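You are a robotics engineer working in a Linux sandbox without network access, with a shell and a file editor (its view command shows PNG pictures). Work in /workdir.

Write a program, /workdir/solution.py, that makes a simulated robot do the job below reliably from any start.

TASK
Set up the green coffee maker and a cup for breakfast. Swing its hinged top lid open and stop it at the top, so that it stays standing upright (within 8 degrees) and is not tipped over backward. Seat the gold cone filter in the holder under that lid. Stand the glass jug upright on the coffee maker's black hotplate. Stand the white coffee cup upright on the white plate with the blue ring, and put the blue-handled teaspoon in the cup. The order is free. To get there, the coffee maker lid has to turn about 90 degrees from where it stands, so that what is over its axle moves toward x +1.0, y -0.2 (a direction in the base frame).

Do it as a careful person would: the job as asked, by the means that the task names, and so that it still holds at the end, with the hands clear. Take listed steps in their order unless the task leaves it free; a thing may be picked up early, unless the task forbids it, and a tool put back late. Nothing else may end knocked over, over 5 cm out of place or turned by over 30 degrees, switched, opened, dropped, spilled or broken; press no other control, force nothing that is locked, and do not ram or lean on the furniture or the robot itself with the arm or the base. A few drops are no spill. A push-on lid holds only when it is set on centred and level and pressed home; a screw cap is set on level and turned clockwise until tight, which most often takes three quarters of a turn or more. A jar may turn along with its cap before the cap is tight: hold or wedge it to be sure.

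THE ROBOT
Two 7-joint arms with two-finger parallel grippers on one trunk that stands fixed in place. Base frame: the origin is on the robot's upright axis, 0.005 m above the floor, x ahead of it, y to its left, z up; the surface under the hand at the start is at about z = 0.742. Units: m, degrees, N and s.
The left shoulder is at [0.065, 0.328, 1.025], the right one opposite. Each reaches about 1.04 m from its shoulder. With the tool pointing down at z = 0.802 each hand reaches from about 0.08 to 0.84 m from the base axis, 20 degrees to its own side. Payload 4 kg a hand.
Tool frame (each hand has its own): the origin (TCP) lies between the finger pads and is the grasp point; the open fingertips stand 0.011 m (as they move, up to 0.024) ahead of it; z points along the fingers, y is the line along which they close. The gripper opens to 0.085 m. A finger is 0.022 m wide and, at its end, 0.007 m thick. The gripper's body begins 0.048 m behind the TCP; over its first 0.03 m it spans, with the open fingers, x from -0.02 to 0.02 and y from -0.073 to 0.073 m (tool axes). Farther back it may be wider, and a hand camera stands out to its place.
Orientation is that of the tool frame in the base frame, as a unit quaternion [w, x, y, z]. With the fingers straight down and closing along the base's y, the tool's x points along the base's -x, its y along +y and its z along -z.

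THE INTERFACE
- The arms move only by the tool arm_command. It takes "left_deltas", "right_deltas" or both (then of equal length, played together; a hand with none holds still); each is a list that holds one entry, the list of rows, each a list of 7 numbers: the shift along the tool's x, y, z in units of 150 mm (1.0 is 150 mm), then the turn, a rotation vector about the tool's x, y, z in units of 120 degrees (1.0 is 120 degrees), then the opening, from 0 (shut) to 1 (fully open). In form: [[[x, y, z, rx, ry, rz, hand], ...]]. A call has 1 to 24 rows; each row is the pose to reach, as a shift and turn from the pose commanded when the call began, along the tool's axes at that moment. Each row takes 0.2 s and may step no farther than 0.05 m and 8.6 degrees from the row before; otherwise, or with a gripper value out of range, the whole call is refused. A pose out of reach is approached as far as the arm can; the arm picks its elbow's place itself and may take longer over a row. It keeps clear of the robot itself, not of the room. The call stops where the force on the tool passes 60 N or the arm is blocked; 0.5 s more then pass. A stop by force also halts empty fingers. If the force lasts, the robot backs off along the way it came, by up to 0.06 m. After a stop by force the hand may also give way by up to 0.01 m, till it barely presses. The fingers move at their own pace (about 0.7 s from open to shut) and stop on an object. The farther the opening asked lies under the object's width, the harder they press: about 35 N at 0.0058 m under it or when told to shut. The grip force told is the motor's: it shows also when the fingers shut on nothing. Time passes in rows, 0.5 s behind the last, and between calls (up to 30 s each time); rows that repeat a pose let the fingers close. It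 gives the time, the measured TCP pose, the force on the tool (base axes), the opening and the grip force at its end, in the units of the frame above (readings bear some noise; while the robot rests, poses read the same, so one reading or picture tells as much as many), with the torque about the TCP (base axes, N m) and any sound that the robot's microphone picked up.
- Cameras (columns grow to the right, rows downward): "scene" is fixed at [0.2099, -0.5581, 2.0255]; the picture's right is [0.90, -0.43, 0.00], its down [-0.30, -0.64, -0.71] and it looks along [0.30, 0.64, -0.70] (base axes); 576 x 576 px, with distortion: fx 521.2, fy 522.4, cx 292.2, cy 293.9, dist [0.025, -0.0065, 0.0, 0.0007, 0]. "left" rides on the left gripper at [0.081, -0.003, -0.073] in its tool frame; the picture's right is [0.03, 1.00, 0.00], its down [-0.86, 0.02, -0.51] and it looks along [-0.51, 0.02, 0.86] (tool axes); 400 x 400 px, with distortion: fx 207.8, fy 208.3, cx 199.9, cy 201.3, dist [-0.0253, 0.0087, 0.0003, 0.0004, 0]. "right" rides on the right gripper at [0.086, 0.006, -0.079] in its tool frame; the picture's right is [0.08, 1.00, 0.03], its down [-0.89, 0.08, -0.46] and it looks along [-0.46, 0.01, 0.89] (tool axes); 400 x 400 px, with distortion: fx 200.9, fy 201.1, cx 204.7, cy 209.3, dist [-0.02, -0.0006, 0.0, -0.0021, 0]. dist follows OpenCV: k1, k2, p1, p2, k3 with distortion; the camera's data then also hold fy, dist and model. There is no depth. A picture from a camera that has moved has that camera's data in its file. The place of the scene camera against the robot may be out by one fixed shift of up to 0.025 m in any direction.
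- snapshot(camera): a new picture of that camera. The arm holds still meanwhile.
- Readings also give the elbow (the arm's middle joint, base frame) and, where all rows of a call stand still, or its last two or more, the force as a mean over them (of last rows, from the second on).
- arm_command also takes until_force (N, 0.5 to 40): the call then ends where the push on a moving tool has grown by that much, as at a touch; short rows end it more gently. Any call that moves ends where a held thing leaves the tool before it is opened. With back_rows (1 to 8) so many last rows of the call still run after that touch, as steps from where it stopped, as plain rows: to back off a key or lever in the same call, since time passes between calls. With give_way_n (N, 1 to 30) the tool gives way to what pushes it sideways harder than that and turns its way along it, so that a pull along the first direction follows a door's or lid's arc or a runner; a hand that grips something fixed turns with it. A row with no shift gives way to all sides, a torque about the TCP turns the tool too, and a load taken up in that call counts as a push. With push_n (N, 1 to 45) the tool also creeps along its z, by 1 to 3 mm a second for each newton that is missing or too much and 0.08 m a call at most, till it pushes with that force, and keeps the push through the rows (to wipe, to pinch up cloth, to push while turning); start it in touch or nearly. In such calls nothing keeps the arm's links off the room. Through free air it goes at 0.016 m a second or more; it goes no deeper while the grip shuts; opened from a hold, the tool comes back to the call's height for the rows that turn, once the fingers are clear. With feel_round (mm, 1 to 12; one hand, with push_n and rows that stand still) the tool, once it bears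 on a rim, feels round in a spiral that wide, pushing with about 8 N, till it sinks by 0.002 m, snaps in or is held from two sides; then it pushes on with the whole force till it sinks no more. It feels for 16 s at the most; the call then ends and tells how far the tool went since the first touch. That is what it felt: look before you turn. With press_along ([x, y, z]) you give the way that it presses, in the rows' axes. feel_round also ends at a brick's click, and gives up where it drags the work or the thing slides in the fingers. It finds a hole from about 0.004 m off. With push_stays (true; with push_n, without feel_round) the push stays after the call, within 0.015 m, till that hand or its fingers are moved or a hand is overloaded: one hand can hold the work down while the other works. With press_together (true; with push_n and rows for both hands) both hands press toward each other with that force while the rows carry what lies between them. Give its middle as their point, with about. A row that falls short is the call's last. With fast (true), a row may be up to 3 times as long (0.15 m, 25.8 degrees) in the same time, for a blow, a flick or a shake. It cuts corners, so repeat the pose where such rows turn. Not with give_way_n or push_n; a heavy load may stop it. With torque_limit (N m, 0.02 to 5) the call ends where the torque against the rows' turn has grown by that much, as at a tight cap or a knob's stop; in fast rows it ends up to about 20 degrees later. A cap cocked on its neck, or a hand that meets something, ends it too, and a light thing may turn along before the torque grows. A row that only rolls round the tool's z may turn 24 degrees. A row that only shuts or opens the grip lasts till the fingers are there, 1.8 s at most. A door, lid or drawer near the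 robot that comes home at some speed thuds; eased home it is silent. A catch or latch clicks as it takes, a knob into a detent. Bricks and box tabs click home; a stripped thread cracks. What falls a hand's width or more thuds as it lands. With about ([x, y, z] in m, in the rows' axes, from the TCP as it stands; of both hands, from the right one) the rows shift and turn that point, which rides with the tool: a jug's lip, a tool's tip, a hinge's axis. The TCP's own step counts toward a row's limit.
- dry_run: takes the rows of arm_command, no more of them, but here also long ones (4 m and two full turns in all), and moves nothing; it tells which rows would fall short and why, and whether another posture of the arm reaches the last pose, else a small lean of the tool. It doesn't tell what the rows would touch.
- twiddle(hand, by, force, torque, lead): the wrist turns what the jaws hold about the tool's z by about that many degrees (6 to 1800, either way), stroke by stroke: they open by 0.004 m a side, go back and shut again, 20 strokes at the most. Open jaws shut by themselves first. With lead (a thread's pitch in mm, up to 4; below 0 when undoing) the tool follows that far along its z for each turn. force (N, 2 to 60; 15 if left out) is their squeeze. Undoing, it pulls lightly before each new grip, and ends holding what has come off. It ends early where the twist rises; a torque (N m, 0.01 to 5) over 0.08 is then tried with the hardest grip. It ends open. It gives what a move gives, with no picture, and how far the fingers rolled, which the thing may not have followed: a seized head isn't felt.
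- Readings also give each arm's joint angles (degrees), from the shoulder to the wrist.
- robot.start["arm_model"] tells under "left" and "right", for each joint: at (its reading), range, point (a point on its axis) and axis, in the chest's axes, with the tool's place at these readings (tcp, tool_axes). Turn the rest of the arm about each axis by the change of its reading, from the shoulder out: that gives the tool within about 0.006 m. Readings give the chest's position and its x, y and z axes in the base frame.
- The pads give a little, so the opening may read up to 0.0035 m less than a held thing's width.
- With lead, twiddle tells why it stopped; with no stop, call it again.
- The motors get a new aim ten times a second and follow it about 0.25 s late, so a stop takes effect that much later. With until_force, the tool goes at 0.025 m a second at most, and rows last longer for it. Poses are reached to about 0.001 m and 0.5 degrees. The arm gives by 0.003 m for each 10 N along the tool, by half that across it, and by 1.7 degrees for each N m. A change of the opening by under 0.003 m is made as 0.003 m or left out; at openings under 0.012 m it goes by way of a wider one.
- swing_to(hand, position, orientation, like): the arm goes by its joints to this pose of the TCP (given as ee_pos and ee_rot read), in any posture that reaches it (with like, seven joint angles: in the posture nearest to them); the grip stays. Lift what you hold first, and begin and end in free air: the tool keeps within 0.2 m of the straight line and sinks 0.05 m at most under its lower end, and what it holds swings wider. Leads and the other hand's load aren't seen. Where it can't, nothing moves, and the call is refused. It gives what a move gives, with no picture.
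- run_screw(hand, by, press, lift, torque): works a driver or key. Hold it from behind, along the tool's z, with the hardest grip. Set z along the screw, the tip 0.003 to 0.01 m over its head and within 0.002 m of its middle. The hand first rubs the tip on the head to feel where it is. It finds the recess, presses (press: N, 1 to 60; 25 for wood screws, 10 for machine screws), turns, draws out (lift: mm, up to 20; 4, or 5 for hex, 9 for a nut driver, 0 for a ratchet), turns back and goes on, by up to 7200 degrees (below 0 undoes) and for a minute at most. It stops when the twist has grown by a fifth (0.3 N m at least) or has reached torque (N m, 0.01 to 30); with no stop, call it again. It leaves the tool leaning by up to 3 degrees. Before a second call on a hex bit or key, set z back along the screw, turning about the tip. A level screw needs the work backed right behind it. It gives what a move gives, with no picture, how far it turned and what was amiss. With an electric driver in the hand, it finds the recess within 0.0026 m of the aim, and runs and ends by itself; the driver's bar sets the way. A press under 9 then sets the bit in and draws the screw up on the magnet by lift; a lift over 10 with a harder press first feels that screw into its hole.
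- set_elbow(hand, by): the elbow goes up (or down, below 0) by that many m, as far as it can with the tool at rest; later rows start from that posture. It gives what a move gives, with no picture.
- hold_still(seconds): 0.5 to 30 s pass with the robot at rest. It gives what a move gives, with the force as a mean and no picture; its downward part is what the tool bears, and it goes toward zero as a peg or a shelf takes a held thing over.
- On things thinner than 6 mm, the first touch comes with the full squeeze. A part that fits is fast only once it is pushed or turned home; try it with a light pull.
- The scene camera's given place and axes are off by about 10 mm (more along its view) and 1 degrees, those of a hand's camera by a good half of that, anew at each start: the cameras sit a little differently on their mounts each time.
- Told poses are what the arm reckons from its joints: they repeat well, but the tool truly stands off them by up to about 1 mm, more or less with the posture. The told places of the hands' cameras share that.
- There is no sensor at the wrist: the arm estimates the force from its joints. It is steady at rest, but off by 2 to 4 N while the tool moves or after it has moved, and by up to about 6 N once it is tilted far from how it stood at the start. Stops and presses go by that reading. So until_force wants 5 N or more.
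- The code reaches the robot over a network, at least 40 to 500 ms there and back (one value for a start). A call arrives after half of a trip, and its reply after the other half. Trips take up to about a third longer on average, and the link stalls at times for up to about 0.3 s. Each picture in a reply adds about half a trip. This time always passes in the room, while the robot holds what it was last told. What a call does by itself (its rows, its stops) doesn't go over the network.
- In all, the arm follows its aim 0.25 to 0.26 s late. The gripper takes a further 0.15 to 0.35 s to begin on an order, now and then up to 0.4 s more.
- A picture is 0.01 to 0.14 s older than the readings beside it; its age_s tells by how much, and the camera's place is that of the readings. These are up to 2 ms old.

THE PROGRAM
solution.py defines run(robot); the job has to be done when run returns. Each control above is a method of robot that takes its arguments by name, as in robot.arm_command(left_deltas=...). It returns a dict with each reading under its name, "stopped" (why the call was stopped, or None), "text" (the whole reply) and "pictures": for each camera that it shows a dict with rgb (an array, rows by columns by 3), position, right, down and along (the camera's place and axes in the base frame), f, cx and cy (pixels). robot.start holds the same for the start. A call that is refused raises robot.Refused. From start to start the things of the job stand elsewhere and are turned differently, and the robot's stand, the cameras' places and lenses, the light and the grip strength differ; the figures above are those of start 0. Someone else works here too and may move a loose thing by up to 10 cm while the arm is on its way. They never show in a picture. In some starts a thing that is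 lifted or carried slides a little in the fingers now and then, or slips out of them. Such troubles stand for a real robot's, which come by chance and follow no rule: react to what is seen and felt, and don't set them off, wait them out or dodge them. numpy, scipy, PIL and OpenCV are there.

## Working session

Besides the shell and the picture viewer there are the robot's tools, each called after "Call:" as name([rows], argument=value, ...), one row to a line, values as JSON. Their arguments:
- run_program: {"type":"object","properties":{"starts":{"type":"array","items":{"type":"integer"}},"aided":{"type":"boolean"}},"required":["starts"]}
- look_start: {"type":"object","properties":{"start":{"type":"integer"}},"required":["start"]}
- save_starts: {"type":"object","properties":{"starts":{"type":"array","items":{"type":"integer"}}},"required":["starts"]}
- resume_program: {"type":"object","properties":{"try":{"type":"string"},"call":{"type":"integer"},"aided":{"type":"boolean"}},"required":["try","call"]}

Start 0 reads:
time: 0.0
left_ee_pos: [0.3738, 0.3357, 1.1289]
left_ee_rot: [0.0, -0.001, 1.0, 0.0]
left_ft_force: [0.0, 0.0, 0.0]
left_moment: [0.0, 0.0, 0.0]
left_grip_width: 0.0852
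left_gripper_force: 0.1
left_joint angles: [109.0, -33.3, 66.6, 92.8, 30.8, 100.2, 139.5]
left_elbow: [0.1421, 0.5411, 1.3802]
right_ee_pos: [0.3735, -0.3346, 1.1294]
right_ee_rot: [0.001, 0.0, 1.0, 0.001]
right_ft_force: [0.0, 0.0, 0.0]
right_moment: [0.0, 0.0, 0.0]
right_grip_width: 0.0852
right_gripper_force: 0.1
right_joint angles: [116.8, -42.0, 60.0, 92.7, 37.4, 107.3, 128.2]
right_elbow: [0.1929, -0.5741, 1.341]
chest position: [-0.0001, 0.0002, 1.0249]
chest axes: [[1.0, 0.0, 0.0], [0.0, 1.0, 0.0], [0.0, 0.0, 1.0]]
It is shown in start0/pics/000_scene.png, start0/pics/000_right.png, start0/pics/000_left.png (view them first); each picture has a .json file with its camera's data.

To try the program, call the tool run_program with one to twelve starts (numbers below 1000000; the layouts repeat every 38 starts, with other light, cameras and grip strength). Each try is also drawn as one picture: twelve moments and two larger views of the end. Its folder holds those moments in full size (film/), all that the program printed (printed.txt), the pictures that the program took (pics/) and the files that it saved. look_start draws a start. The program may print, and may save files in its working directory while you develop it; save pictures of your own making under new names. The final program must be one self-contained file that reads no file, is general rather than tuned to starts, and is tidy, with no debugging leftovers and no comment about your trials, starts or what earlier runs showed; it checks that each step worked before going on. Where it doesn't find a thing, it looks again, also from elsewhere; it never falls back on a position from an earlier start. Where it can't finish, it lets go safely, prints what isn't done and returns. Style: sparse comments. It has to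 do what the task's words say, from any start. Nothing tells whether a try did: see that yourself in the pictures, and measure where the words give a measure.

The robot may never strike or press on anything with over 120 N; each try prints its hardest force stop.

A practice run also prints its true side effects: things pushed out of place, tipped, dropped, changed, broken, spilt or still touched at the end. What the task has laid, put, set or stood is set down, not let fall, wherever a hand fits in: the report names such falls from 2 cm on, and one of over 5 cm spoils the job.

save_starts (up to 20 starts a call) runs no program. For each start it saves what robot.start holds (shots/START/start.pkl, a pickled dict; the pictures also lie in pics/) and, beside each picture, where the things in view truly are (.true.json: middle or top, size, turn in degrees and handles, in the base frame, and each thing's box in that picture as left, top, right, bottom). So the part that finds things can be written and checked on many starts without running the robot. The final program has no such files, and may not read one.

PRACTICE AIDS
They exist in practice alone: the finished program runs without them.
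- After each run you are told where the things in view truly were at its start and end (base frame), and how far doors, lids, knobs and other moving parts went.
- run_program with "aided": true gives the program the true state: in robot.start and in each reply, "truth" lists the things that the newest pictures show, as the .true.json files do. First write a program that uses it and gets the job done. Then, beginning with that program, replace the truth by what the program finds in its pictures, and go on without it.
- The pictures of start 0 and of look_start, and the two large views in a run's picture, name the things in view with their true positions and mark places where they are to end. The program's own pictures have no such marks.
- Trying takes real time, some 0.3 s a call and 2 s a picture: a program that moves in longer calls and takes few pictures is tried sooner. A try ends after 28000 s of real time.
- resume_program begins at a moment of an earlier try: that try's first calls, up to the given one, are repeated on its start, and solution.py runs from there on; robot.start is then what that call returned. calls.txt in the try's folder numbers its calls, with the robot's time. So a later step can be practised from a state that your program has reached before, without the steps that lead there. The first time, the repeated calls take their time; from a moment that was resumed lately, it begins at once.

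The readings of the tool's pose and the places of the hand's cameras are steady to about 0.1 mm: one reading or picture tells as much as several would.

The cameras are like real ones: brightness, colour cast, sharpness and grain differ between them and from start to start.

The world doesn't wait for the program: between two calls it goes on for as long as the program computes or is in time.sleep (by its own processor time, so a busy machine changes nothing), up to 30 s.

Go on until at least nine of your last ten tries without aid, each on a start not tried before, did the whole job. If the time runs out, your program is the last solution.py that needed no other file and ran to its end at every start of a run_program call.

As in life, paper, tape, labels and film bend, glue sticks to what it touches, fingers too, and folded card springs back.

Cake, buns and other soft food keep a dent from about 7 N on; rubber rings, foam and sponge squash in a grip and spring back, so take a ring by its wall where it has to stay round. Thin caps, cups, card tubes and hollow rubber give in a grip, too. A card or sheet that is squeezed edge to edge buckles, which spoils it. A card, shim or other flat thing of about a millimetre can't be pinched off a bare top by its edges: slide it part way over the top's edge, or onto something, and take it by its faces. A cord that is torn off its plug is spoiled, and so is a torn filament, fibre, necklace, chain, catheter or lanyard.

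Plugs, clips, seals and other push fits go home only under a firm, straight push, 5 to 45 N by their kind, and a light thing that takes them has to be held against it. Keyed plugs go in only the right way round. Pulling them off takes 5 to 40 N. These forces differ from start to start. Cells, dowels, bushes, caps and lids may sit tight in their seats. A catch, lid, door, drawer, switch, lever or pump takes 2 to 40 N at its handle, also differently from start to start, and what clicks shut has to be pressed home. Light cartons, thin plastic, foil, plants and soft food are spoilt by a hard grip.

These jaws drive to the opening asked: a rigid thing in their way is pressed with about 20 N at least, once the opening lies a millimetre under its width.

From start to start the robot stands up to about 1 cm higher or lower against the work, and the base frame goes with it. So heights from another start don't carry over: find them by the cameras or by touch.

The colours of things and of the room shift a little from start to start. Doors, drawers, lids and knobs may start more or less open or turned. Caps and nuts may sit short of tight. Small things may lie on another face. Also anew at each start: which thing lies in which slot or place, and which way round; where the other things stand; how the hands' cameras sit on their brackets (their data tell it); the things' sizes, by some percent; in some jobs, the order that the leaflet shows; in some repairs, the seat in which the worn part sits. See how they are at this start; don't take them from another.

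```bash
cd /workdir; ls -laR . | head -50; cat start0/pics/*.json; nproc; free -g
```

```text
.:
total 16
drwxr-xr-x  4 agent agent 4096 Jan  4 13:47 .
drwxr-xr-x 22 root  root  4096 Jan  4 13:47 ..
drwxr-xr-x  2 agent agent 4096 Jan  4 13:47 pics
drwxr-xr-x  3 agent agent 4096 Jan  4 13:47 start0

./pics:
total 8
drwxr-xr-x 2 agent agent 4096 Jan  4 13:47 .
drwxr-xr-x 4 agent agent 4096 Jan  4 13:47 ..

./start0:
total 12
drwxr-xr-x 3 agent agent 4096 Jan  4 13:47 .
drwxr-xr-x 4 agent agent 4096 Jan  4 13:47 ..
drwxr-xr-x 2 agent agent 4096 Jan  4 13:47 pics

./start0/pics:
total 1048
drwxr-xr-x 2 agent agent   4096 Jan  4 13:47 .
drwxr-xr-x 3 agent agent   4096 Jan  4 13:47 ..
-rw-r--r-- 1 agent agent    276 Jan  1  1970 000_left.json
-rw-r--r-- 1 agent agent 268792 Jan  1  1970 000_left.png
-rw-r--r-- 1 agent agent    271 Jan  1  1970 000_right.json
-rw-r--r-- 1 agent agent 277222 Jan  1  1970 000_right.png
-rw-r--r-- 1 agent agent    271 Jan  1  1970 000_scene.json
-rw-r--r-- 1 agent agent 500752 Jan  1  1970 000_scene.png
{"position": [0.2926, 0.3329, 1.2014], "right": [-0.0303, 0.9996, 0.0038], "down": [0.8621, 0.0243, 0.5062], "along": [0.5059, 0.0186, -0.8623], "f": 207.8, "cx": 199.9, "cy": 201.3, "fy": 208.3, "dist": [-0.0253, 0.0087, 0.0003, 0.0004, 0], "model": "radial", "age_s": 0.024}{"position": [0.288, -0.329, 1.208], "right": [-0.0789, 0.9966, -0.0251], "down": [0.8856, 0.0816, 0.4572], "along": [0.4577, 0.0138, -0.889], "f": 200.9, "cx": 204.7, "cy": 209.3, "fy": 201.1, "dist": [-0.02, -0.0006, 0.0, -0.0021, 0], "model": "radial", "age_s": 0.045}{"position": [0.2099, -0.5581, 2.0255], "right": [0.9047, -0.426, 0.0], "down": [-0.2992, -0.6355, -0.7118], "along": [0.3032, 0.644, -0.7024], "f": 521.2, "cx": 292.2, "cy": 293.9, "fy": 522.4, "dist": [0.025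, -0.0065, 0.0, 0.0007, 0], "model": "radial", "age_s": 0.091}2
               total        used        free      shared  buff/cache   available
Mem:               3           0           3           0           0           3
Swap:              0           0           0
```

View /workdir/start0/pics/000_scene.png

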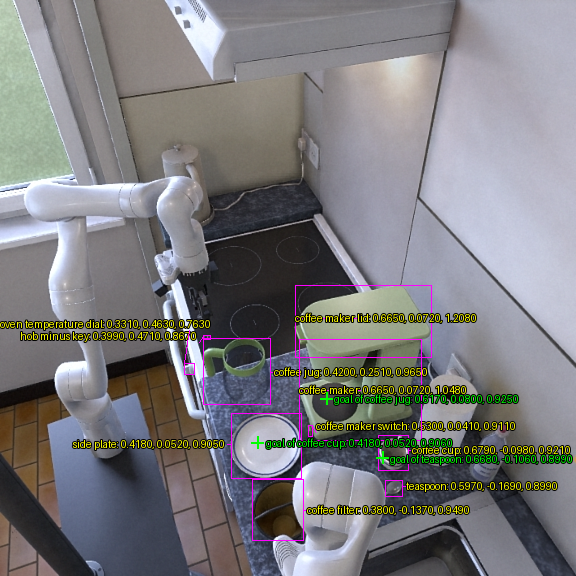

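View /workdir/start0/pics/000_right.png

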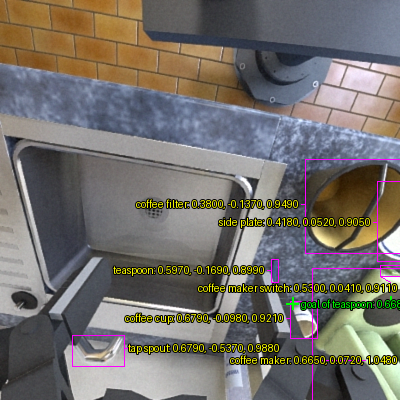

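View /workdir/start0/pics/000_left.png

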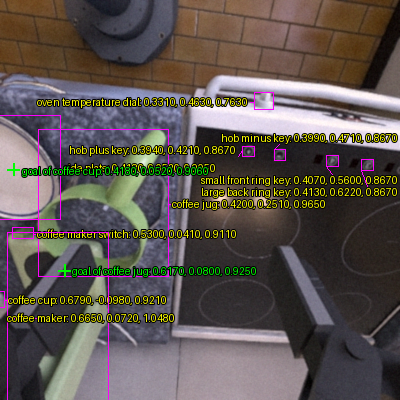

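Call:
save_starts(starts=[0,1,2,3,4,5,6,7,8,9,10,11,12,13,14,15,16,17,18,19])

```text
shots/0: start.pkl, pics/000_scene.true.json, pics/000_right.true.json, pics/000_left.true.json
shots/1: start.pkl, pics/000_scene.true.json, pics/000_right.true.json, pics/000_left.true.json
shots/2: start.pkl, pics/000_scene.true.json, pics/000_right.true.json, pics/000_left.true.json
shots/3: start.pkl, pics/000_scene.true.json, pics/000_right.true.json, pics/000_left.true.json
shots/4: start.pkl, pics/000_scene.true.json, pics/000_right.true.json, pics/000_left.true.json
shots/5: start.pkl, pics/000_scene.true.json, pics/000_right.true.json, pics/000_left.true.json
shots/6: start.pkl, pics/000_scene.true.json, pics/000_right.true.json, pics/000_left.true.json
shots/7: start.pkl, pics/000_scene.true.json, pics/000_right.true.json, pics/000_left.true.json
shots/8: start.pkl, pics/000_scene.true.json, pics/000_right.true.json, pics/000_left.true.json
shots/9: start.pkl, pics/000_scene.true.json, pics/000_right.true.json, pics/000_left.true.json
shots/10: start.pkl, pics/000_scene.true.json, pics/000_right.true.json, pics/000_left.true.json
shots/11: start.pkl, pics/000_scene.true.json, pics/000_right.true.json, pics/000_left.true.json
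shots/12: start.pkl, pics/000_scene.true.json, pics/000_right.true.json, pics/000_left.true.json
shots/13: start.pkl, pics/000_scene.true.json, pics/000_right.true.json, pics/000_left.true.json
shots/14: start.pkl, pics/000_scene.true.json, pics/000_right.true.json, pics/000_left.true.json
shots/15: start.pkl, pics/000_scene.true.json, pics/000_right.true.json, pics/000_left.true.json
shots/16: start.pkl, pics/000_scene.true.json, pics/000_right.true.json, pics/000_left.true.json
shots/17: start.pkl, pics/000_scene.true.json, pics/000_right.true.json, pics/000_left.true.json
shots/18: start.pkl, pics/000_scene.true.json, pics/000_right.true.json, pics/000_left.true.json
shots/19: start.pkl, pics/000_scene.true.json, pics/000_right.true.json, pics/000_left.true.json
```

```bash
cd /workdir; ls -R shots | head -40; cat shots/0/pics/*scene*.true.json; python3 -c "import cv2,scipy,numpy;print(cv2.__version__,scipy.__version__,numpy.__version__)"; pip list 2>/dev/null
```

```text
shots:
0
1
10
11
12
13
14
15
16
17
18
19
2
3
4
5
6
7
8
9

shots/0:
pics
start.pkl

shots/0/pics:
000_left.json
000_left.png
000_left.true.json
000_right.json
000_right.png
000_right.true.json
000_scene.json
000_scene.png
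000_scene.true.json

shots/1:
pics
start.pkl
{"time_s": 0.0, "things": [{"name": "coffee maker lid", "centre": [0.665, 0.072, 1.208], "handles": [[0.527, 0.094, 1.207]], "moves": "turns", "axis": [0.16, 0.99, 0.0], "pivot": [0.795, 0.051, 1.207], "now": -0.0, "shut_open": [0.0, 100.0], "box": [295, 285, 431, 357]}, {"name": "coffee filter", "centre": [0.38, -0.137, 0.949], "size": [0.126, 0.12, 0.108], "yaw": 175.0, "tilt": 0, "foot_top_z": [0.895, 1.003], "handles": [[0.38, -0.137, 0.999]], "box": [252, 479, 303, 540]}, {"name": "coffee jug", "centre": [0.42, 0.251, 0.965], "size": [0.173, 0.124, 0.139], "yaw": 145.0, "tilt": 0, "foot_top_z": [0.895, 1.035], "handles": [[0.361, 0.292, 0.975]], "box": [203, 338, 270, 404]}, {"name": "coffee maker hotplate", "top": [0.617, 0.08, 0.925], "size": [0.12, 0.12], "yaw": -99.0}, {"name": "coffee cup", "centre": [0.679, -0.098, 0.921], "size": [0.09, 0.061, 0.052], "yaw": 38.0, "tilt": 0, "foot_top_z": [0.895, 0.947], "box": [378, 435, 408, 470]}, {"name": "side plate", "centre": [0.418, 0.052, 0.905], "size": [0.169, 0.169, 0.02], "yaw": -79.0, "tilt": 0, "foot_top_z": [0.895, 0.915], "box": [231, 413, 301, 478]}, {"name": "teaspoon", "centre": [0.597, -0.169, 0.899], "size": [0.127, 0.026, 0.008], "yaw": 9.0, "tilt": 0, "foot_top_z": [0.895, 0.903], "box": [385, 480, 402, 496]}, {"name": "coffee cup1", "top": [0.668, -0.106, 0.899], "size": [0.026, 0.026], "yaw": 38.0}, {"name": "hob plus key", "centre": [0.394, 0.421, 0.867], "handles": [[0.394, 0.421, 0.869]], "moves": "slides", "axis": [0.0, 0.0, -1.0], "now": -0.0, "shut_open": [0.0, 0.002]}, {"name": "hob minus key", "centre": [0.399, 0.471, 0.867], "handles": [[0.399, 0.471, 0.869]], "moves": "slides", "axis": [0.0, 0.0, -1.0], "now": -0.0, "shut_open": [0.0, 0.002], "box":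 [203, 335, 210, 339]}, {"name": "small front ring key", "centre": [0.407, 0.56, 0.867], "handles": [[0.407, 0.56, 0.869]], "moves": "slides", "axis": [0.0, 0.0, -1.0], "now": -0.0, "shut_open": [0.0, 0.002]}, {"name": "large back ring key", "centre": [0.413, 0.622, 0.867], "handles": [[0.413, 0.622, 0.869]], "moves": "slides", "axis": [0.0, 0.0, -1.0], "now": -0.0, "shut_open": [0.0, 0.002]}, {"name": "oven temperature dial", "centre": [0.331, 0.463, 0.763], "handles": [[0.323, 0.464, 0.763]], "moves": "turns", "axis": [1.0, -0.09, 0.0], "pivot": [0.341, 0.462, 0.763], "now": 0.0, "shut_open": [0.0, 300.0], "box": [184, 363, 194, 374]}, {"name": "tap spout", "centre": [0.679, -0.537, 0.988], "handles": [[0.686, -0.55, 0.985]], "moves": "turns", "axis": [0.0, 0.0, 1.0], "pivot": [0.745, -0.666, 0.898], "now": 0.0, "shut_open": [-20.0, 75.0]}, {"name": "coffee maker switch", "centre": [0.53, 0.041, 0.911], "handles": [[0.525, 0.042, 0.918]], "moves": "turns", "axis": [0.16, 0.99, 0.0], "pivot": [0.531, 0.041, 0.911], "now": -10.0, "shut_open": [-10.0, 10.0], "box": [308, 425, 312, 436]}, {"name": "coffee maker", "centre": [0.665, 0.072, 1.048], "size": [0.16, 0.264, 0.305], "yaw": -99.0, "tilt": 0, "foot_top_z": [0.895, 1.2], "box": [299, 339, 421, 440]}]}4.12.0 1.16.1 2.3.5
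```

Call:
save_starts(starts=[20,21,22,23,24,25,26,27,28,29,30,31,32,33,34,35,36,37])

```text
shots/20: start.pkl, pics/000_scene.true.json, pics/000_right.true.json, pics/000_left.true.json
shots/21: start.pkl, pics/000_scene.true.json, pics/000_right.true.json, pics/000_left.true.json
shots/22: start.pkl, pics/000_scene.true.json, pics/000_right.true.json, pics/000_left.true.json
shots/23: start.pkl, pics/000_scene.true.json, pics/000_right.true.json, pics/000_left.true.json
shots/24: start.pkl, pics/000_scene.true.json, pics/000_right.true.json, pics/000_left.true.json
shots/25: start.pkl, pics/000_scene.true.json, pics/000_right.true.json, pics/000_left.true.json
shots/26: start.pkl, pics/000_scene.true.json, pics/000_right.true.json, pics/000_left.true.json
shots/27: start.pkl, pics/000_scene.true.json, pics/000_right.true.json, pics/000_left.true.json
shots/28: start.pkl, pics/000_scene.true.json, pics/000_right.true.json, pics/000_left.true.json
shots/29: start.pkl, pics/000_scene.true.json, pics/000_right.true.json, pics/000_left.true.json
shots/30: start.pkl, pics/000_scene.true.json, pics/000_right.true.json, pics/000_left.true.json
shots/31: start.pkl, pics/000_scene.true.json, pics/000_right.true.json, pics/000_left.true.json
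shots/32: start.pkl, pics/000_scene.true.json, pics/000_right.true.json, pics/000_left.true.json
shots/33: start.pkl, pics/000_scene.true.json, pics/000_right.true.json, pics/000_left.true.json
shots/34: start.pkl, pics/000_scene.true.json, pics/000_right.true.json, pics/000_left.true.json
shots/35: start.pkl, pics/000_scene.true.json, pics/000_right.true.json, pics/000_left.true.json
shots/36: start.pkl, pics/000_scene.true.json, pics/000_right.true.json, pics/000_left.true.json
shots/37: start.pkl, pics/000_scene.true.json, pics/000_right.true.json, pics/000_left.true.json
```

```bash
cd /workdir; mkdir -p dev; cat > dev/tr.py <<'E'
import json,glob,pickle,numpy as np
def truth(s):
    d={}
    for f in glob.glob(f'/workdir/shots/{s}/pics/*.true.json'):
        for t in json.load(open(f))['things']:
            d.setdefault(t['name'],t)
    return d
def start(s): return pickle.load(open(f'/workdir/shots/{s}/start.pkl','rb'))
E
cd dev; python3 -c "
from tr import *
s=start(0)
for k,v in s.items():
    if k!='pictures': print(k,':',v)
print({k:v for k,v in s['pictures']['left'].items() if k!='rgb'})
for n in ['coffee maker','coffee maker lid','coffee maker hotplate','coffee filter','coffee jug','coffee cup','side plate','teaspoon']:
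  print(n)
  for i in range(20):
    t=truth(i).get(n)
    print(i,{k:v for k,v in t.items() if k not in('name','box','moves')} if t else None)
"
```

```text
stopped : None
text : time: 0.0
left_ee_pos: [0.3738, 0.3357, 1.1289]
left_ee_rot: [0.0, -0.001, 1.0, 0.0]
left_ft_force: [0.0, 0.0, 0.0]
left_moment: [0.0, 0.0, 0.0]
left_grip_width: 0.0852
left_gripper_force: 0.1
left_joint angles: [109.0, -33.3, 66.6, 92.8, 30.8, 100.2, 139.5]
left_elbow: [0.1421, 0.5411, 1.3802]
right_ee_pos: [0.3735, -0.3346, 1.1294]
right_ee_rot: [0.001, 0.0, 1.0, 0.001]
right_ft_force: [0.0, 0.0, 0.0]
right_moment: [0.0, 0.0, 0.0]
right_grip_width: 0.0852
right_gripper_force: 0.1
right_joint angles: [116.8, -42.0, 60.0, 92.7, 37.4, 107.3, 128.2]
right_elbow: [0.1929, -0.5741, 1.341]
chest position: [-0.0001, 0.0002, 1.0249]
chest axes: [[1.0, 0.0, 0.0], [0.0, 1.0, 0.0], [0.0, 0.0, 1.0]]
time : 0.0
left_ee_pos : [0.3738, 0.3357, 1.1289]
left_ee_rot : [0.0, -0.001, 1.0, 0.0]
left_ft_force : [0.0, 0.0, 0.0]
left_moment : [0.0, 0.0, 0.0]
left_grip_width : 0.0852
left_gripper_force : 0.1
left_joint angles : [109.0, -33.3, 66.6, 92.8, 30.8, 100.2, 139.5]
left_elbow : [0.1421, 0.5411, 1.3802]
right_ee_pos : [0.3735, -0.3346, 1.1294]
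right_ee_rot : [0.001, 0.0, 1.0, 0.001]
right_ft_force : [0.0, 0.0, 0.0]
right_moment : [0.0, 0.0, 0.0]
right_grip_width : 0.0852
right_gripper_force : 0.1
right_joint angles : [116.8, -42.0, 60.0, 92.7, 37.4, 107.3, 128.2]
right_elbow : [0.1929, -0.5741, 1.341]
chest position : [-0.0001, 0.0002, 1.0249]
chest axes : [[1.0, 0.0, 0.0], [0.0, 1.0, 0.0], [0.0, 0.0, 1.0]]
arm_model : {'left': {'at': [109.04, -33.27, 66.56, 92.83, 30.76, 100.15, 139.5], 'range': [[-175.0, 175.0], [-126.0, 126.0], [-175.0, 175.0], [2.0, 145.0], [-175.0, 175.0], [-117.0, 117.0], [-175.0, 175.0]], 'point': [[0.06, 0.33, -0.1284], [0.0651, 0.3282, 0.0], [0.1088, 0.4353, 0.1759], [0.1424, 0.5406, 0.355], [0.2946, 0.4037, 0.395], [0.3738, 0.3359, 0.4137], [0.3737, 0.3357, 0.2463]], 'axis': [[0.0, 0.0, -1.0], [0.9453, -0.3263, 0.0], [0.179, 0.5186, 0.8361], [0.6262, 0.5954, -0.5034], [0.749, -0.6386, 0.1766], [0.6488, 0.761, 0.0001], [0.0003, -0.0002, -1.0]], 'slides': [False, False, False, False, False, False, False], 'tcp': [0.3738, 0.3357, 0.1042], 'tool_axes': [[-1.0, -0.001, -0.0003], [-0.001, 1.0, -0.0002], [0.0003, -0.0002, -1.0]]}, 'right': {'at': [116.84, -41.98, 59.97, 92.71, 37.36, 107.29, 128.18], 'range': [[-175.0, 175.0], [-126.0, 126.0], [-175.0, 175.0], [2.0, 145.0], [-175.0, 175.0], [-117.0, 117.0], [-175.0, 175.0]], 'point': [[0.06, -0.33, -0.1284], [0.0648, -0.3276, 0.0], [0.134, -0.4503, 0.1564], [0.1929, -0.5736, 0.3165], [0.3111, -0.415, 0.3825], [0.3734, -0.3354, 0.4142], [0.3734, -0.335, 0.2468]], 'axis': [[0.0, 0.0, 1.0], [-0.8923, -0.4515, 0.0], [-0.302, 0.5968, -0.7434], [-0.7371, 0.3483, 0.5791], [-0.5896, -0.7502, -0.2992], [-0.7863, 0.6179, 0.0001], [-0.0012, -0.0017, 1.0]], 'slides': [False, False, False, False, False, False, False], 'tcp': [0.3736, -0.3348, 0.1047], 'tool_axes':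 [[-1.0, -0.0003, -0.0012], [-0.0003, 1.0, 0.0017], [0.0012, 0.0017, -1.0]]}}
{'position': array([0.2926, 0.3329, 1.2014]), 'right': array([-0.0303,  0.9996,  0.0038]), 'down': array([0.8621, 0.0243, 0.5062]), 'along': array([ 0.5059,  0.0186, -0.8623]), 'f': 207.8, 'cx': 199.9, 'cy': 201.3, 'fy': 208.3, 'dist': array([-0.0253,  0.0087,  0.0003,  0.0004,  0.    ]), 'model': 'radial', 'age_s': 0.024}
coffee maker
0 {'centre': [0.665, 0.072, 1.048], 'size': [0.16, 0.264, 0.305], 'yaw': -99.0, 'tilt': 0, 'foot_top_z': [0.895, 1.2]}
1 {'centre': [0.673, 0.062, 1.062], 'size': [0.16, 0.264, 0.305], 'yaw': -100.0, 'tilt': 0, 'foot_top_z': [0.909, 1.215]}
2 {'centre': [0.649, 0.199, 1.053], 'size': [0.16, 0.264, 0.305], 'yaw': -88.0, 'tilt': 0, 'foot_top_z': [0.9, 1.205]}
3 {'centre': [0.709, 0.127, 1.051], 'size': [0.16, 0.264, 0.305], 'yaw': -93.0, 'tilt': 0, 'foot_top_z': [0.898, 1.203]}
4 None
5 {'centre': [0.701, 0.18, 1.045], 'size': [0.16, 0.264, 0.305], 'yaw': -90.0, 'tilt': 0, 'foot_top_z': [0.892, 1.197]}
6 {'centre': [0.66, 0.133, 1.045], 'size': [0.16, 0.264, 0.305], 'yaw': -88.0, 'tilt': 0, 'foot_top_z': [0.892, 1.198]}
7 None
8 None
9 {'centre': [0.668, 0.104, 1.059], 'size': [0.16, 0.264, 0.305], 'yaw': -93.0, 'tilt': 0, 'foot_top_z': [0.907, 1.212]}
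10 None
11 None
12 {'centre': [0.658, 0.107, 1.058], 'size': [0.16, 0.264, 0.305], 'yaw': -95.0, 'tilt': 0, 'foot_top_z': [0.905, 1.211]}
13 None
14 None
15 None
16 None
17 {'centre': [0.689, 0.092, 1.05], 'size': [0.16, 0.264, 0.305], 'yaw': -94.0, 'tilt': 0, 'foot_top_z': [0.898, 1.203]}
18 {'centre': [0.639, 0.175, 1.047], 'size': [0.16, 0.264, 0.305], 'yaw': -89.0, 'tilt': 0, 'foot_top_z': [0.894, 1.199]}
19 None
coffee maker lid
0 {'centre': [0.665, 0.072, 1.208], 'handles': [[0.527, 0.094, 1.207]], 'axis': [0.16, 0.99, 0.0], 'pivot': [0.795, 0.051, 1.207], 'now': -0.0, 'shut_open': [0.0, 100.0]}
1 {'centre': [0.673, 0.062, 1.223], 'handles': [[0.535, 0.087, 1.221]], 'axis': [0.18, 0.98, 0.0], 'pivot': [0.803, 0.039, 1.221], 'now': -0.0, 'shut_open': [0.0, 100.0]}
2 {'centre': [0.649, 0.199, 1.213], 'handles': [[0.509, 0.194, 1.212]], 'axis': [-0.03, 1.0, 0.0], 'pivot': [0.781, 0.203, 1.212], 'now': -0.0, 'shut_open': [0.0, 100.0]}
3 {'centre': [0.71, 0.128, 1.211], 'handles': [[0.57, 0.136, 1.21]], 'axis': [0.06, 1.0, 0.0], 'pivot': [0.841, 0.12, 1.21], 'now': -0.0, 'shut_open': [0.0, 100.0]}
4 {'centre': [0.678, 0.025, 1.219], 'handles': [[0.54, 0.05, 1.217]], 'axis': [0.18, 0.98, 0.0], 'pivot': [0.808, 0.001, 1.217], 'now': -0.0, 'shut_open': [0.0, 100.0]}
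5 {'centre': [0.701, 0.181, 1.205], 'handles': [[0.561, 0.18, 1.204]], 'axis': [-0.01, 1.0, 0.0], 'pivot': [0.833, 0.181, 1.204], 'now': -0.0, 'shut_open': [0.0, 100.0]}
6 {'centre': [0.66, 0.133, 1.206], 'handles': [[0.52, 0.127, 1.204]], 'axis': [-0.04, 1.0, 0.0], 'pivot': [0.792, 0.138, 1.204], 'now': -0.0, 'shut_open': [0.0, 100.0]}
7 {'centre': [0.658, 0.061, 1.223], 'handles': [[0.518, 0.066, 1.221]], 'axis': [0.04, 1.0, 0.0], 'pivot': [0.79, 0.055, 1.221], 'now': -0.0, 'shut_open': [0.0, 100.0]}
8 {'centre': [0.662, 0.071, 1.218], 'handles': [[0.524, 0.098, 1.216]], 'axis': [0.19, 0.98, 0.0], 'pivot': [0.791, 0.046, 1.216], 'now': -0.0, 'shut_open': [0.0, 100.0]}
9 {'centre': [0.669, 0.104, 1.22], 'handles': [[0.529, 0.11, 1.219]], 'axis': [0.05, 1.0, 0.0], 'pivot': [0.8, 0.098, 1.219], 'now': -0.0, 'shut_open': [0.0, 100.0]}
10 {'centre': [0.653, 0.064, 1.213], 'handles': [[0.514, 0.078, 1.212]], 'axis': [0.1, 0.99, 0.0], 'pivot': [0.784, 0.05, 1.212], 'now': -0.0, 'shut_open': [0.0, 100.0]}
11 {'centre': [0.678, 0.021, 1.214], 'handles': [[0.539, 0.04, 1.213]], 'axis': [0.13, 0.99, 0.0], 'pivot': [0.808, 0.003, 1.213], 'now': -0.0, 'shut_open': [0.0, 100.0]}
12 {'centre': [0.659, 0.107, 1.219], 'handles': [[0.519, 0.119, 1.217]], 'axis': [0.08, 1.0, 0.0], 'pivot': [0.79, 0.096, 1.217], 'now': -0.0, 'shut_open': [0.0, 100.0]}
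13 {'centre': [0.662, 0.059, 1.218], 'handles': [[0.524, 0.082, 1.216]], 'axis': [0.17, 0.99, 0.0], 'pivot': [0.792, 0.037, 1.216], 'now': -0.0, 'shut_open': [0.0, 100.0]}
14 {'centre': [0.71, 0.093, 1.21], 'handles': [[0.57, 0.099, 1.209]], 'axis': [0.04, 1.0, 0.0], 'pivot': [0.841, 0.088, 1.209], 'now': -0.0, 'shut_open': [0.0, 100.0]}
15 {'centre': [0.675, 0.019, 1.213], 'handles': [[0.537, 0.042, 1.212]], 'axis': [0.16, 0.99, 0.0], 'pivot': [0.805, -0.003, 1.212], 'now': -0.0, 'shut_open': [0.0, 100.0]}
16 {'centre': [0.673, 0.03, 1.215], 'handles': [[0.533, 0.035, 1.214]], 'axis': [0.04, 1.0, 0.0], 'pivot': [0.805, 0.025, 1.214], 'now': -0.0, 'shut_open': [0.0, 100.0]}
17 {'centre': [0.689, 0.093, 1.211], 'handles': [[0.549, 0.101, 1.21]], 'axis': [0.06, 1.0, 0.0], 'pivot': [0.82, 0.084, 1.21], 'now': -0.0, 'shut_open': [0.0, 100.0]}
18 {'centre': [0.639, 0.175, 1.208], 'handles': [[0.499, 0.173, 1.206]], 'axis': [-0.01, 1.0, 0.0], 'pivot': [0.771, 0.177, 1.206], 'now': -0.0, 'shut_open': [0.0, 100.0]}
19 {'centre': [0.674, 0.011, 1.204], 'handles': [[0.535, 0.031, 1.203]], 'axis': [0.15, 0.99, 0.0], 'pivot': [0.804, -0.009, 1.203], 'now': -0.0, 'shut_open': [0.0, 100.0]}
coffee maker hotplate
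0 {'top': [0.617, 0.08, 0.925], 'size': [0.12, 0.12], 'yaw': -99.0}
1 {'top': [0.624, 0.071, 0.939], 'size': [0.12, 0.12], 'yaw': -100.0}
2 {'top': [0.6, 0.197, 0.93], 'size': [0.12, 0.12], 'yaw': -88.0}
3 {'top': [0.661, 0.13, 0.928], 'size': [0.12, 0.12], 'yaw': -93.0}
4 {'top': [0.63, 0.034, 0.935], 'size': [0.12, 0.12], 'yaw': -100.0}
5 {'top': [0.652, 0.18, 0.922], 'size': [0.12, 0.12], 'yaw': -90.0}
6 {'top': [0.611, 0.131, 0.922], 'size': [0.12, 0.12], 'yaw': -88.0}
7 {'top': [0.609, 0.063, 0.939], 'size': [0.12, 0.12], 'yaw': -92.0}
8 {'top': [0.614, 0.08, 0.934], 'size': [0.12, 0.12], 'yaw': -101.0}
9 {'top': [0.62, 0.106, 0.937], 'size': [0.12, 0.12], 'yaw': -93.0}
10 {'top': [0.604, 0.069, 0.93], 'size': [0.12, 0.12], 'yaw': -96.0}
11 {'top': [0.629, 0.027, 0.931], 'size': [0.12, 0.12], 'yaw': -98.0}
12 {'top': [0.61, 0.111, 0.935], 'size': [0.12, 0.12], 'yaw': -95.0}
13 {'top': [0.613, 0.067, 0.934], 'size': [0.12, 0.12], 'yaw': -100.0}
14 {'top': [0.66, 0.095, 0.927], 'size': [0.12, 0.12], 'yaw': -92.0}
15 {'top': [0.626, 0.027, 0.93], 'size': [0.12, 0.12], 'yaw': -99.0}
16 {'top': [0.624, 0.032, 0.932], 'size': [0.12, 0.12], 'yaw': -92.0}
17 {'top': [0.64, 0.095, 0.928], 'size': [0.12, 0.12], 'yaw': -94.0}
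18 {'top': [0.59, 0.175, 0.924], 'size': [0.12, 0.12], 'yaw': -89.0}
19 {'top': [0.625, 0.018, 0.921], 'size': [0.12, 0.12], 'yaw': -99.0}
coffee filter
0 {'centre': [0.38, -0.137, 0.949], 'size': [0.126, 0.12, 0.108], 'yaw': 175.0, 'tilt': 0, 'foot_top_z': [0.895, 1.003], 'handles': [[0.38, -0.137, 0.999]]}
1 {'centre': [0.439, -0.177, 0.963], 'size': [0.126, 0.12, 0.108], 'yaw': -87.0, 'tilt': 0, 'foot_top_z': [0.909, 1.017], 'handles': [[0.439, -0.177, 1.013]]}
2 {'centre': [0.426, -0.059, 0.954], 'size': [0.126, 0.12, 0.108], 'yaw': -79.0, 'tilt': 0, 'foot_top_z': [0.9, 1.008], 'handles': [[0.426, -0.059, 1.004]]}
3 {'centre': [0.454, -0.135, 0.952], 'size': [0.126, 0.12, 0.108], 'yaw': -86.0, 'tilt': 0, 'foot_top_z': [0.898, 1.006], 'handles': [[0.454, -0.135, 1.002]]}
4 {'centre': [0.401, -0.179, 0.959], 'size': [0.126, 0.12, 0.108], 'yaw': -89.0, 'tilt': 0, 'foot_top_z': [0.905, 1.013], 'handles': [[0.401, -0.179, 1.009]]}
5 {'centre': [0.447, -0.069, 0.946], 'size': [0.126, 0.12, 0.108], 'yaw': -62.0, 'tilt': 0, 'foot_top_z': [0.892, 1.0], 'handles': [[0.447, -0.069, 0.996]]}
6 {'centre': [0.494, -0.111, 0.946], 'size': [0.126, 0.12, 0.108], 'yaw': 180.0, 'tilt': 0, 'foot_top_z': [0.892, 1.0], 'handles': [[0.494, -0.111, 0.996]]}
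7 {'centre': [0.434, -0.178, 0.963], 'size': [0.126, 0.12, 0.108], 'yaw': -77.0, 'tilt': 0, 'foot_top_z': [0.909, 1.017], 'handles': [[0.434, -0.178, 1.013]]}
8 {'centre': [0.403, -0.127, 0.958], 'size': [0.126, 0.12, 0.108], 'yaw': -94.0, 'tilt': 0, 'foot_top_z': [0.904, 1.012], 'handles': [[0.403, -0.127, 1.008]]}
9 {'centre': [0.434, -0.117, 0.961], 'size': [0.126, 0.12, 0.108], 'yaw': -102.0, 'tilt': 0, 'foot_top_z': [0.907, 1.015], 'handles': [[0.434, -0.117, 1.011]]}
10 {'centre': [0.395, -0.165, 0.954], 'size': [0.126, 0.12, 0.108], 'yaw': -108.0, 'tilt': 0, 'foot_top_z': [0.9, 1.008], 'handles': [[0.395, -0.165, 1.004]]}
11 {'centre': [0.396, -0.201, 0.955], 'size': [0.126, 0.12, 0.108], 'yaw': 9.0, 'tilt': 0, 'foot_top_z': [0.901, 1.009], 'handles': [[0.396, -0.201, 1.005]]}
12 {'centre': [0.481, -0.122, 0.959], 'size': [0.126, 0.12, 0.108], 'yaw': -76.0, 'tilt': 0, 'foot_top_z': [0.905, 1.013], 'handles': [[0.481, -0.122, 1.009]]}
13 {'centre': [0.393, -0.144, 0.958], 'size': [0.126, 0.12, 0.108], 'yaw': -98.0, 'tilt': 0, 'foot_top_z': [0.904, 1.012], 'handles': [[0.393, -0.144, 1.008]]}
14 {'centre': [0.514, -0.152, 0.951], 'size': [0.126, 0.12, 0.108], 'yaw': -90.0, 'tilt': 0, 'foot_top_z': [0.897, 1.005], 'handles': [[0.514, -0.152, 1.001]]}
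15 {'centre': [0.429, -0.193, 0.954], 'size': [0.126, 0.12, 0.108], 'yaw': 71.0, 'tilt': 0, 'foot_top_z': [0.9, 1.008], 'handles': [[0.429, -0.193, 1.004]]}
16 {'centre': [0.393, -0.217, 0.956], 'size': [0.126, 0.12, 0.108], 'yaw': -86.0, 'tilt': 0, 'foot_top_z': [0.902, 1.01], 'handles': [[0.393, -0.217, 1.006]]}
17 {'centre': [0.436, -0.149, 0.952], 'size': [0.126, 0.12, 0.108], 'yaw': -4.0, 'tilt': 0, 'foot_top_z': [0.898, 1.006], 'handles': [[0.435, -0.149, 1.002]]}
18 {'centre': [0.46, -0.087, 0.948], 'size': [0.126, 0.12, 0.108], 'yaw': -58.0, 'tilt': 0, 'foot_top_z': [0.894, 1.002], 'handles': [[0.46, -0.087, 0.998]]}
19 {'centre': [0.458, -0.217, 0.945], 'size': [0.126, 0.12, 0.108], 'yaw': -116.0, 'tilt': 0, 'foot_top_z': [0.891, 0.999], 'handles': [[0.458, -0.217, 0.995]]}
coffee jug
0 {'centre': [0.42, 0.251, 0.965], 'size': [0.173, 0.124, 0.139], 'yaw': 145.0, 'tilt': 0, 'foot_top_z': [0.895, 1.035], 'handles': [[0.361, 0.292, 0.975]]}
1 {'centre': [0.432, 0.242, 0.979], 'size': [0.173, 0.124, 0.139], 'yaw': -38.0, 'tilt': 0, 'foot_top_z': [0.909, 1.049], 'handles': [[0.489, 0.198, 0.989]]}
2 {'centre': [0.397, 0.293, 0.97], 'size': [0.173, 0.124, 0.139], 'yaw': -7.0, 'tilt': 0, 'foot_top_z': [0.9, 1.039], 'handles': [[0.468, 0.284, 0.98]]}
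3 {'centre': [0.426, 0.259, 0.968], 'size': [0.173, 0.124, 0.139], 'yaw': 18.0, 'tilt': 0, 'foot_top_z': [0.898, 1.038], 'handles': [[0.494, 0.281, 0.978]]}
4 {'centre': [0.409, 0.19, 0.975], 'size': [0.173, 0.124, 0.139], 'yaw': -117.0, 'tilt': 0, 'foot_top_z': [0.905, 1.045], 'handles': [[0.376, 0.125, 0.985]]}
5 {'centre': [0.434, 0.284, 0.962], 'size': [0.173, 0.124, 0.139], 'yaw': 12.0, 'tilt': 0, 'foot_top_z': [0.892, 1.031], 'handles': [[0.505, 0.299, 0.972]]}
6 {'centre': [0.354, 0.239, 0.962], 'size': [0.173, 0.124, 0.139], 'yaw': 90.0, 'tilt': 0, 'foot_top_z': [0.892, 1.032], 'handles': [[0.354, 0.311, 0.972]]}
7 {'centre': [0.375, 0.183, 0.979], 'size': [0.173, 0.124, 0.139], 'yaw': -177.0, 'tilt': 0, 'foot_top_z': [0.909, 1.049], 'handles': [[0.303, 0.179, 0.989]]}
8 {'centre': [0.404, 0.218, 0.974], 'size': [0.173, 0.124, 0.139], 'yaw': -3.0, 'tilt': 0, 'foot_top_z': [0.904, 1.044], 'handles': [[0.476, 0.214, 0.984]]}
9 {'centre': [0.427, 0.244, 0.976], 'size': [0.173, 0.124, 0.139], 'yaw': 14.0, 'tilt': 0, 'foot_top_z': [0.907, 1.046], 'handles': [[0.497, 0.261, 0.987]]}
10 {'centre': [0.425, 0.21, 0.97], 'size': [0.173, 0.124, 0.139], 'yaw': 11.0, 'tilt': 0, 'foot_top_z': [0.9, 1.04], 'handles': [[0.496, 0.224, 0.98]]}
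11 {'centre': [0.442, 0.163, 0.971], 'size': [0.173, 0.124, 0.139], 'yaw': 10.0, 'tilt': 0, 'foot_top_z': [0.901, 1.041], 'handles': [[0.513, 0.176, 0.981]]}
12 {'centre': [0.357, 0.276, 0.975], 'size': [0.173, 0.124, 0.139], 'yaw': 103.0, 'tilt': 0, 'foot_top_z': [0.905, 1.045], 'handles': [[0.34, 0.346, 0.985]]}
13 {'centre': [0.443, 0.199, 0.974], 'size': [0.173, 0.124, 0.139], 'yaw': -7.0, 'tilt': 0, 'foot_top_z': [0.904, 1.044], 'handles': [[0.514, 0.19, 0.984]]}
14 {'centre': [0.481, 0.211, 0.967], 'size': [0.173, 0.124, 0.139], 'yaw': 10.0, 'tilt': 0, 'foot_top_z': [0.897, 1.036], 'handles': [[0.552, 0.224, 0.977]]}
15 {'centre': [0.448, 0.17, 0.969], 'size': [0.173, 0.124, 0.139], 'yaw': -2.0, 'tilt': 0, 'foot_top_z': [0.9, 1.039], 'handles': [[0.52, 0.168, 0.98]]}
16 {'centre': [0.423, 0.152, 0.972], 'size': [0.173, 0.124, 0.139], 'yaw': 9.0, 'tilt': 0, 'foot_top_z': [0.902, 1.042], 'handles': [[0.494, 0.163, 0.982]]}
17 {'centre': [0.45, 0.211, 0.967], 'size': [0.173, 0.124, 0.139], 'yaw': 3.0, 'tilt': 0, 'foot_top_z': [0.898, 1.037], 'handles': [[0.522, 0.215, 0.978]]}
18 {'centre': [0.4, 0.278, 0.964], 'size': [0.173, 0.124, 0.139], 'yaw': -15.0, 'tilt': 0, 'foot_top_z': [0.894, 1.034], 'handles': [[0.47, 0.26, 0.974]]}
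19 {'centre': [0.448, 0.154, 0.961], 'size': [0.173, 0.124, 0.139], 'yaw': -13.0, 'tilt': 0, 'foot_top_z': [0.891, 1.03], 'handles': [[0.518, 0.138, 0.971]]}
coffee cup
0 {'centre': [0.679, -0.098, 0.921], 'size': [0.09, 0.061, 0.052], 'yaw': 38.0, 'tilt': 0, 'foot_top_z': [0.895, 0.947]}
1 {'centre': [0.6, -0.096, 0.939], 'size': [0.103, 0.07, 0.059], 'yaw': 138.0, 'tilt': 0, 'foot_top_z': [0.909, 0.969]}
2 {'centre': [0.65, 0.022, 0.926], 'size': [0.092, 0.062, 0.053], 'yaw': -88.0, 'tilt': 0, 'foot_top_z': [0.9, 0.953]}
3 {'centre': [0.673, -0.113, 0.927], 'size': [0.099, 0.067, 0.057], 'yaw': -75.0, 'tilt': 0, 'foot_top_z': [0.898, 0.956]}
4 {'centre': [0.593, -0.144, 0.933], 'size': [0.094, 0.063, 0.054], 'yaw': -105.0, 'tilt': 0, 'foot_top_z': [0.905, 0.96]}
5 {'centre': [0.711, 0.022, 0.918], 'size': [0.089, 0.06, 0.052], 'yaw': -7.0, 'tilt': 0, 'foot_top_z': [0.892, 0.944]}
6 {'centre': [0.741, -0.047, 0.922], 'size': [0.103, 0.07, 0.06], 'yaw': 113.0, 'tilt': 0, 'foot_top_z': [0.892, 0.952]}
7 {'centre': [0.688, -0.11, 0.939], 'size': [0.103, 0.07, 0.059], 'yaw': -12.0, 'tilt': 0, 'foot_top_z': [0.909, 0.969]}
8 {'centre': [0.649, -0.087, 0.933], 'size': [0.099, 0.067, 0.057], 'yaw': -114.0, 'tilt': 0, 'foot_top_z': [0.904, 0.962]}
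9 {'centre': [0.678, -0.051, 0.934], 'size': [0.093, 0.063, 0.054], 'yaw': 102.0, 'tilt': 0, 'foot_top_z': [0.907, 0.96]}
10 {'centre': [0.635, -0.125, 0.927], 'size': [0.092, 0.062, 0.053], 'yaw': 178.0, 'tilt': 0, 'foot_top_z': [0.9, 0.953]}
11 {'centre': [0.595, -0.231, 0.929], 'size': [0.095, 0.064, 0.055], 'yaw': -80.0, 'tilt': 0, 'foot_top_z': [0.901, 0.956]}
12 {'centre': [0.621, -0.051, 0.932], 'size': [0.092, 0.062, 0.053], 'yaw': -85.0, 'tilt': 0, 'foot_top_z': [0.905, 0.958]}
13 {'centre': [0.581, -0.118, 0.934], 'size': [0.103, 0.07, 0.06], 'yaw': -15.0, 'tilt': 0, 'foot_top_z': [0.904, 0.964]}
14 {'centre': [0.744, -0.062, 0.926], 'size': [0.102, 0.069, 0.059], 'yaw': -47.0, 'tilt': 0, 'foot_top_z': [0.897, 0.956]}
15 {'centre': [0.612, -0.132, 0.926], 'size': [0.091, 0.061, 0.052], 'yaw': -85.0, 'tilt': 0, 'foot_top_z': [0.9, 0.952]}
16 {'centre': [0.694, -0.167, 0.928], 'size': [0.089, 0.06, 0.052], 'yaw': 54.0, 'tilt': 0, 'foot_top_z': [0.902, 0.954]}
17 {'centre': [0.684, -0.086, 0.927], 'size': [0.1, 0.068, 0.058], 'yaw': -104.0, 'tilt': 0, 'foot_top_z': [0.898, 0.956]}
18 {'centre': [0.727, 0.023, 0.923], 'size': [0.099, 0.067, 0.057], 'yaw': -90.0, 'tilt': 0, 'foot_top_z': [0.894, 0.951]}
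19 {'centre': [0.683, -0.173, 0.917], 'size': [0.091, 0.062, 0.053], 'yaw': 31.0, 'tilt': 0, 'foot_top_z': [0.891, 0.944]}
side plate
0 {'centre': [0.418, 0.052, 0.905], 'size': [0.169, 0.169, 0.02], 'yaw': -79.0, 'tilt': 0, 'foot_top_z': [0.895, 0.915]}
1 {'centre': [0.404, 0.041, 0.921], 'size': [0.194, 0.194, 0.023], 'yaw': -102.0, 'tilt': 0, 'foot_top_z': [0.909, 0.932]}
2 {'centre': [0.405, 0.099, 0.91], 'size': [0.172, 0.172, 0.02], 'yaw': -100.0, 'tilt': 0, 'foot_top_z': [0.9, 0.92]}
3 {'centre': [0.452, 0.071, 0.909], 'size': [0.187, 0.187, 0.022], 'yaw': -97.0, 'tilt': 0, 'foot_top_z': [0.898, 0.92]}
4 {'centre': [0.43, 0.017, 0.916], 'size': [0.176, 0.176, 0.021], 'yaw': -89.0, 'tilt': 0, 'foot_top_z': [0.905, 0.926]}
5 {'centre': [0.45, 0.092, 0.902], 'size': [0.168, 0.168, 0.02], 'yaw': -73.0, 'tilt': 0, 'foot_top_z': [0.892, 0.912]}
6 {'centre': [0.409, 0.05, 0.904], 'size': [0.194, 0.194, 0.023], 'yaw': -94.0, 'tilt': 0, 'foot_top_z': [0.892, 0.915]}
7 {'centre': [0.399, -0.004, 0.921], 'size': [0.193, 0.193, 0.023], 'yaw': -75.0, 'tilt': 0, 'foot_top_z': [0.909, 0.932]}
8 {'centre': [0.407, 0.041, 0.916], 'size': [0.186, 0.186, 0.022], 'yaw': -98.0, 'tilt': 0, 'foot_top_z': [0.904, 0.927]}
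9 {'centre': [0.414, 0.063, 0.917], 'size': [0.175, 0.175, 0.021], 'yaw': -100.0, 'tilt': 0, 'foot_top_z': [0.907, 0.927]}
10 {'centre': [0.413, 0.007, 0.91], 'size': [0.174, 0.174, 0.021], 'yaw': -90.0, 'tilt': 0, 'foot_top_z': [0.9, 0.921]}
11 {'centre': [0.428, -0.031, 0.912], 'size': [0.178, 0.178, 0.021], 'yaw': -110.0, 'tilt': 0, 'foot_top_z': [0.901, 0.922]}
12 {'centre': [0.4, 0.055, 0.916], 'size': [0.173, 0.173, 0.02], 'yaw': -94.0, 'tilt': 0, 'foot_top_z': [0.905, 0.926]}
13 {'centre': [0.395, 0.031, 0.916], 'size': [0.194, 0.194, 0.023], 'yaw': -83.0, 'tilt': 0, 'foot_top_z': [0.904, 0.927]}
14 {'centre': [0.457, 0.032, 0.908], 'size': [0.192, 0.192, 0.023], 'yaw': -81.0, 'tilt': 0, 'foot_top_z': [0.897, 0.92]}
15 {'centre': [0.398, -0.012, 0.91], 'size': [0.171, 0.171, 0.02], 'yaw': 178.0, 'tilt': 0, 'foot_top_z': [0.9, 0.92]}
16 {'centre': [0.418, -0.025, 0.912], 'size': [0.168, 0.168, 0.02], 'yaw': -78.0, 'tilt': 0, 'foot_top_z': [0.902, 0.922]}
17 {'centre': [0.451, 0.036, 0.909], 'size': [0.189, 0.189, 0.022], 'yaw': -99.0, 'tilt': 0, 'foot_top_z': [0.898, 0.92]}
18 {'centre': [0.393, 0.108, 0.905], 'size': [0.186, 0.186, 0.022], 'yaw': -96.0, 'tilt': 0, 'foot_top_z': [0.894, 0.916]}
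19 {'centre': [0.398, -0.038, 0.901], 'size': [0.171, 0.171, 0.02], 'yaw': -83.0, 'tilt': 0, 'foot_top_z': [0.891, 0.911]}
teaspoon
0 {'centre': [0.597, -0.169, 0.899], 'size': [0.127, 0.026, 0.008], 'yaw': 9.0, 'tilt': 0, 'foot_top_z': [0.895, 0.903]}
1 {'centre': [0.594, -0.197, 0.914], 'size': [0.146, 0.03, 0.009], 'yaw': -19.0, 'tilt': 0, 'foot_top_z': [0.91, 0.918]}
2 {'centre': [0.587, -0.015, 0.904], 'size': [0.13, 0.027, 0.008], 'yaw': 91.0, 'tilt': 0, 'foot_top_z': [0.9, 0.908]}
3 {'centre': [0.773, -0.112, 0.902], 'size': [0.141, 0.029, 0.008], 'yaw': -70.0, 'tilt': 0, 'foot_top_z': [0.898, 0.906]}
4 {'centre': [0.667, -0.242, 0.911], 'size': [0.133, 0.027, 0.008], 'yaw': 85.0, 'tilt': 2, 'foot_top_z': [0.905, 0.917]}
5 {'centre': [0.612, -0.029, 0.896], 'size': [0.126, 0.026, 0.007], 'yaw': 111.0, 'tilt': 0, 'foot_top_z': [0.892, 0.899]}
6 {'centre': [0.615, -0.037, 0.897], 'size': [0.146, 0.03, 0.009], 'yaw': 62.0, 'tilt': 0, 'foot_top_z': [0.892, 0.901]}
7 {'centre': [0.549, -0.179, 0.915], 'size': [0.146, 0.03, 0.009], 'yaw': 100.0, 'tilt': 1, 'foot_top_z': [0.909, 0.921]}
8 {'centre': [0.556, -0.165, 0.909], 'size': [0.14, 0.029, 0.008], 'yaw': 11.0, 'tilt': 0, 'foot_top_z': [0.904, 0.913]}
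9 {'centre': [0.629, -0.18, 0.911], 'size': [0.132, 0.027, 0.008], 'yaw': -170.0, 'tilt': 0, 'foot_top_z': [0.907, 0.914]}
10 {'centre': [0.635, -0.211, 0.904], 'size': [0.131, 0.027, 0.008], 'yaw': -159.0, 'tilt': 0, 'foot_top_z': [0.9, 0.908]}
11 {'centre': [0.703, -0.163, 0.905], 'size': [0.134, 0.027, 0.008], 'yaw': -130.0, 'tilt': 0, 'foot_top_z': [0.901, 0.909]}
12 {'centre': [0.613, -0.172, 0.909], 'size': [0.13, 0.027, 0.008], 'yaw': -14.0, 'tilt': 0, 'foot_top_z': [0.905, 0.913]}
13 {'centre': [0.556, -0.201, 0.909], 'size': [0.146, 0.03, 0.009], 'yaw': 7.0, 'tilt': 0, 'foot_top_z': [0.904, 0.913]}
14 {'centre': [0.684, -0.155, 0.901], 'size': [0.145, 0.03, 0.009], 'yaw': 9.0, 'tilt': 0, 'foot_top_z': [0.897, 0.905]}
15 {'centre': [0.653, -0.222, 0.903], 'size': [0.129, 0.026, 0.008], 'yaw': 12.0, 'tilt': 0, 'foot_top_z': [0.9, 0.907]}
16 {'centre': [0.572, -0.258, 0.906], 'size': [0.127, 0.026, 0.007], 'yaw': 172.0, 'tilt': 0, 'foot_top_z': [0.902, 0.91]}
17 {'centre': [0.611, -0.124, 0.902], 'size': [0.142, 0.029, 0.008], 'yaw': -64.0, 'tilt': 0, 'foot_top_z': [0.898, 0.906]}
18 {'centre': [0.663, -0.1, 0.9], 'size': [0.14, 0.029, 0.008], 'yaw': 34.0, 'tilt': 3, 'foot_top_z': [0.893, 0.907]}
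19 {'centre': [0.601, -0.261, 0.895], 'size': [0.129, 0.026, 0.008], 'yaw': 8.0, 'tilt': 0, 'foot_top_z': [0.891, 0.899]}
```

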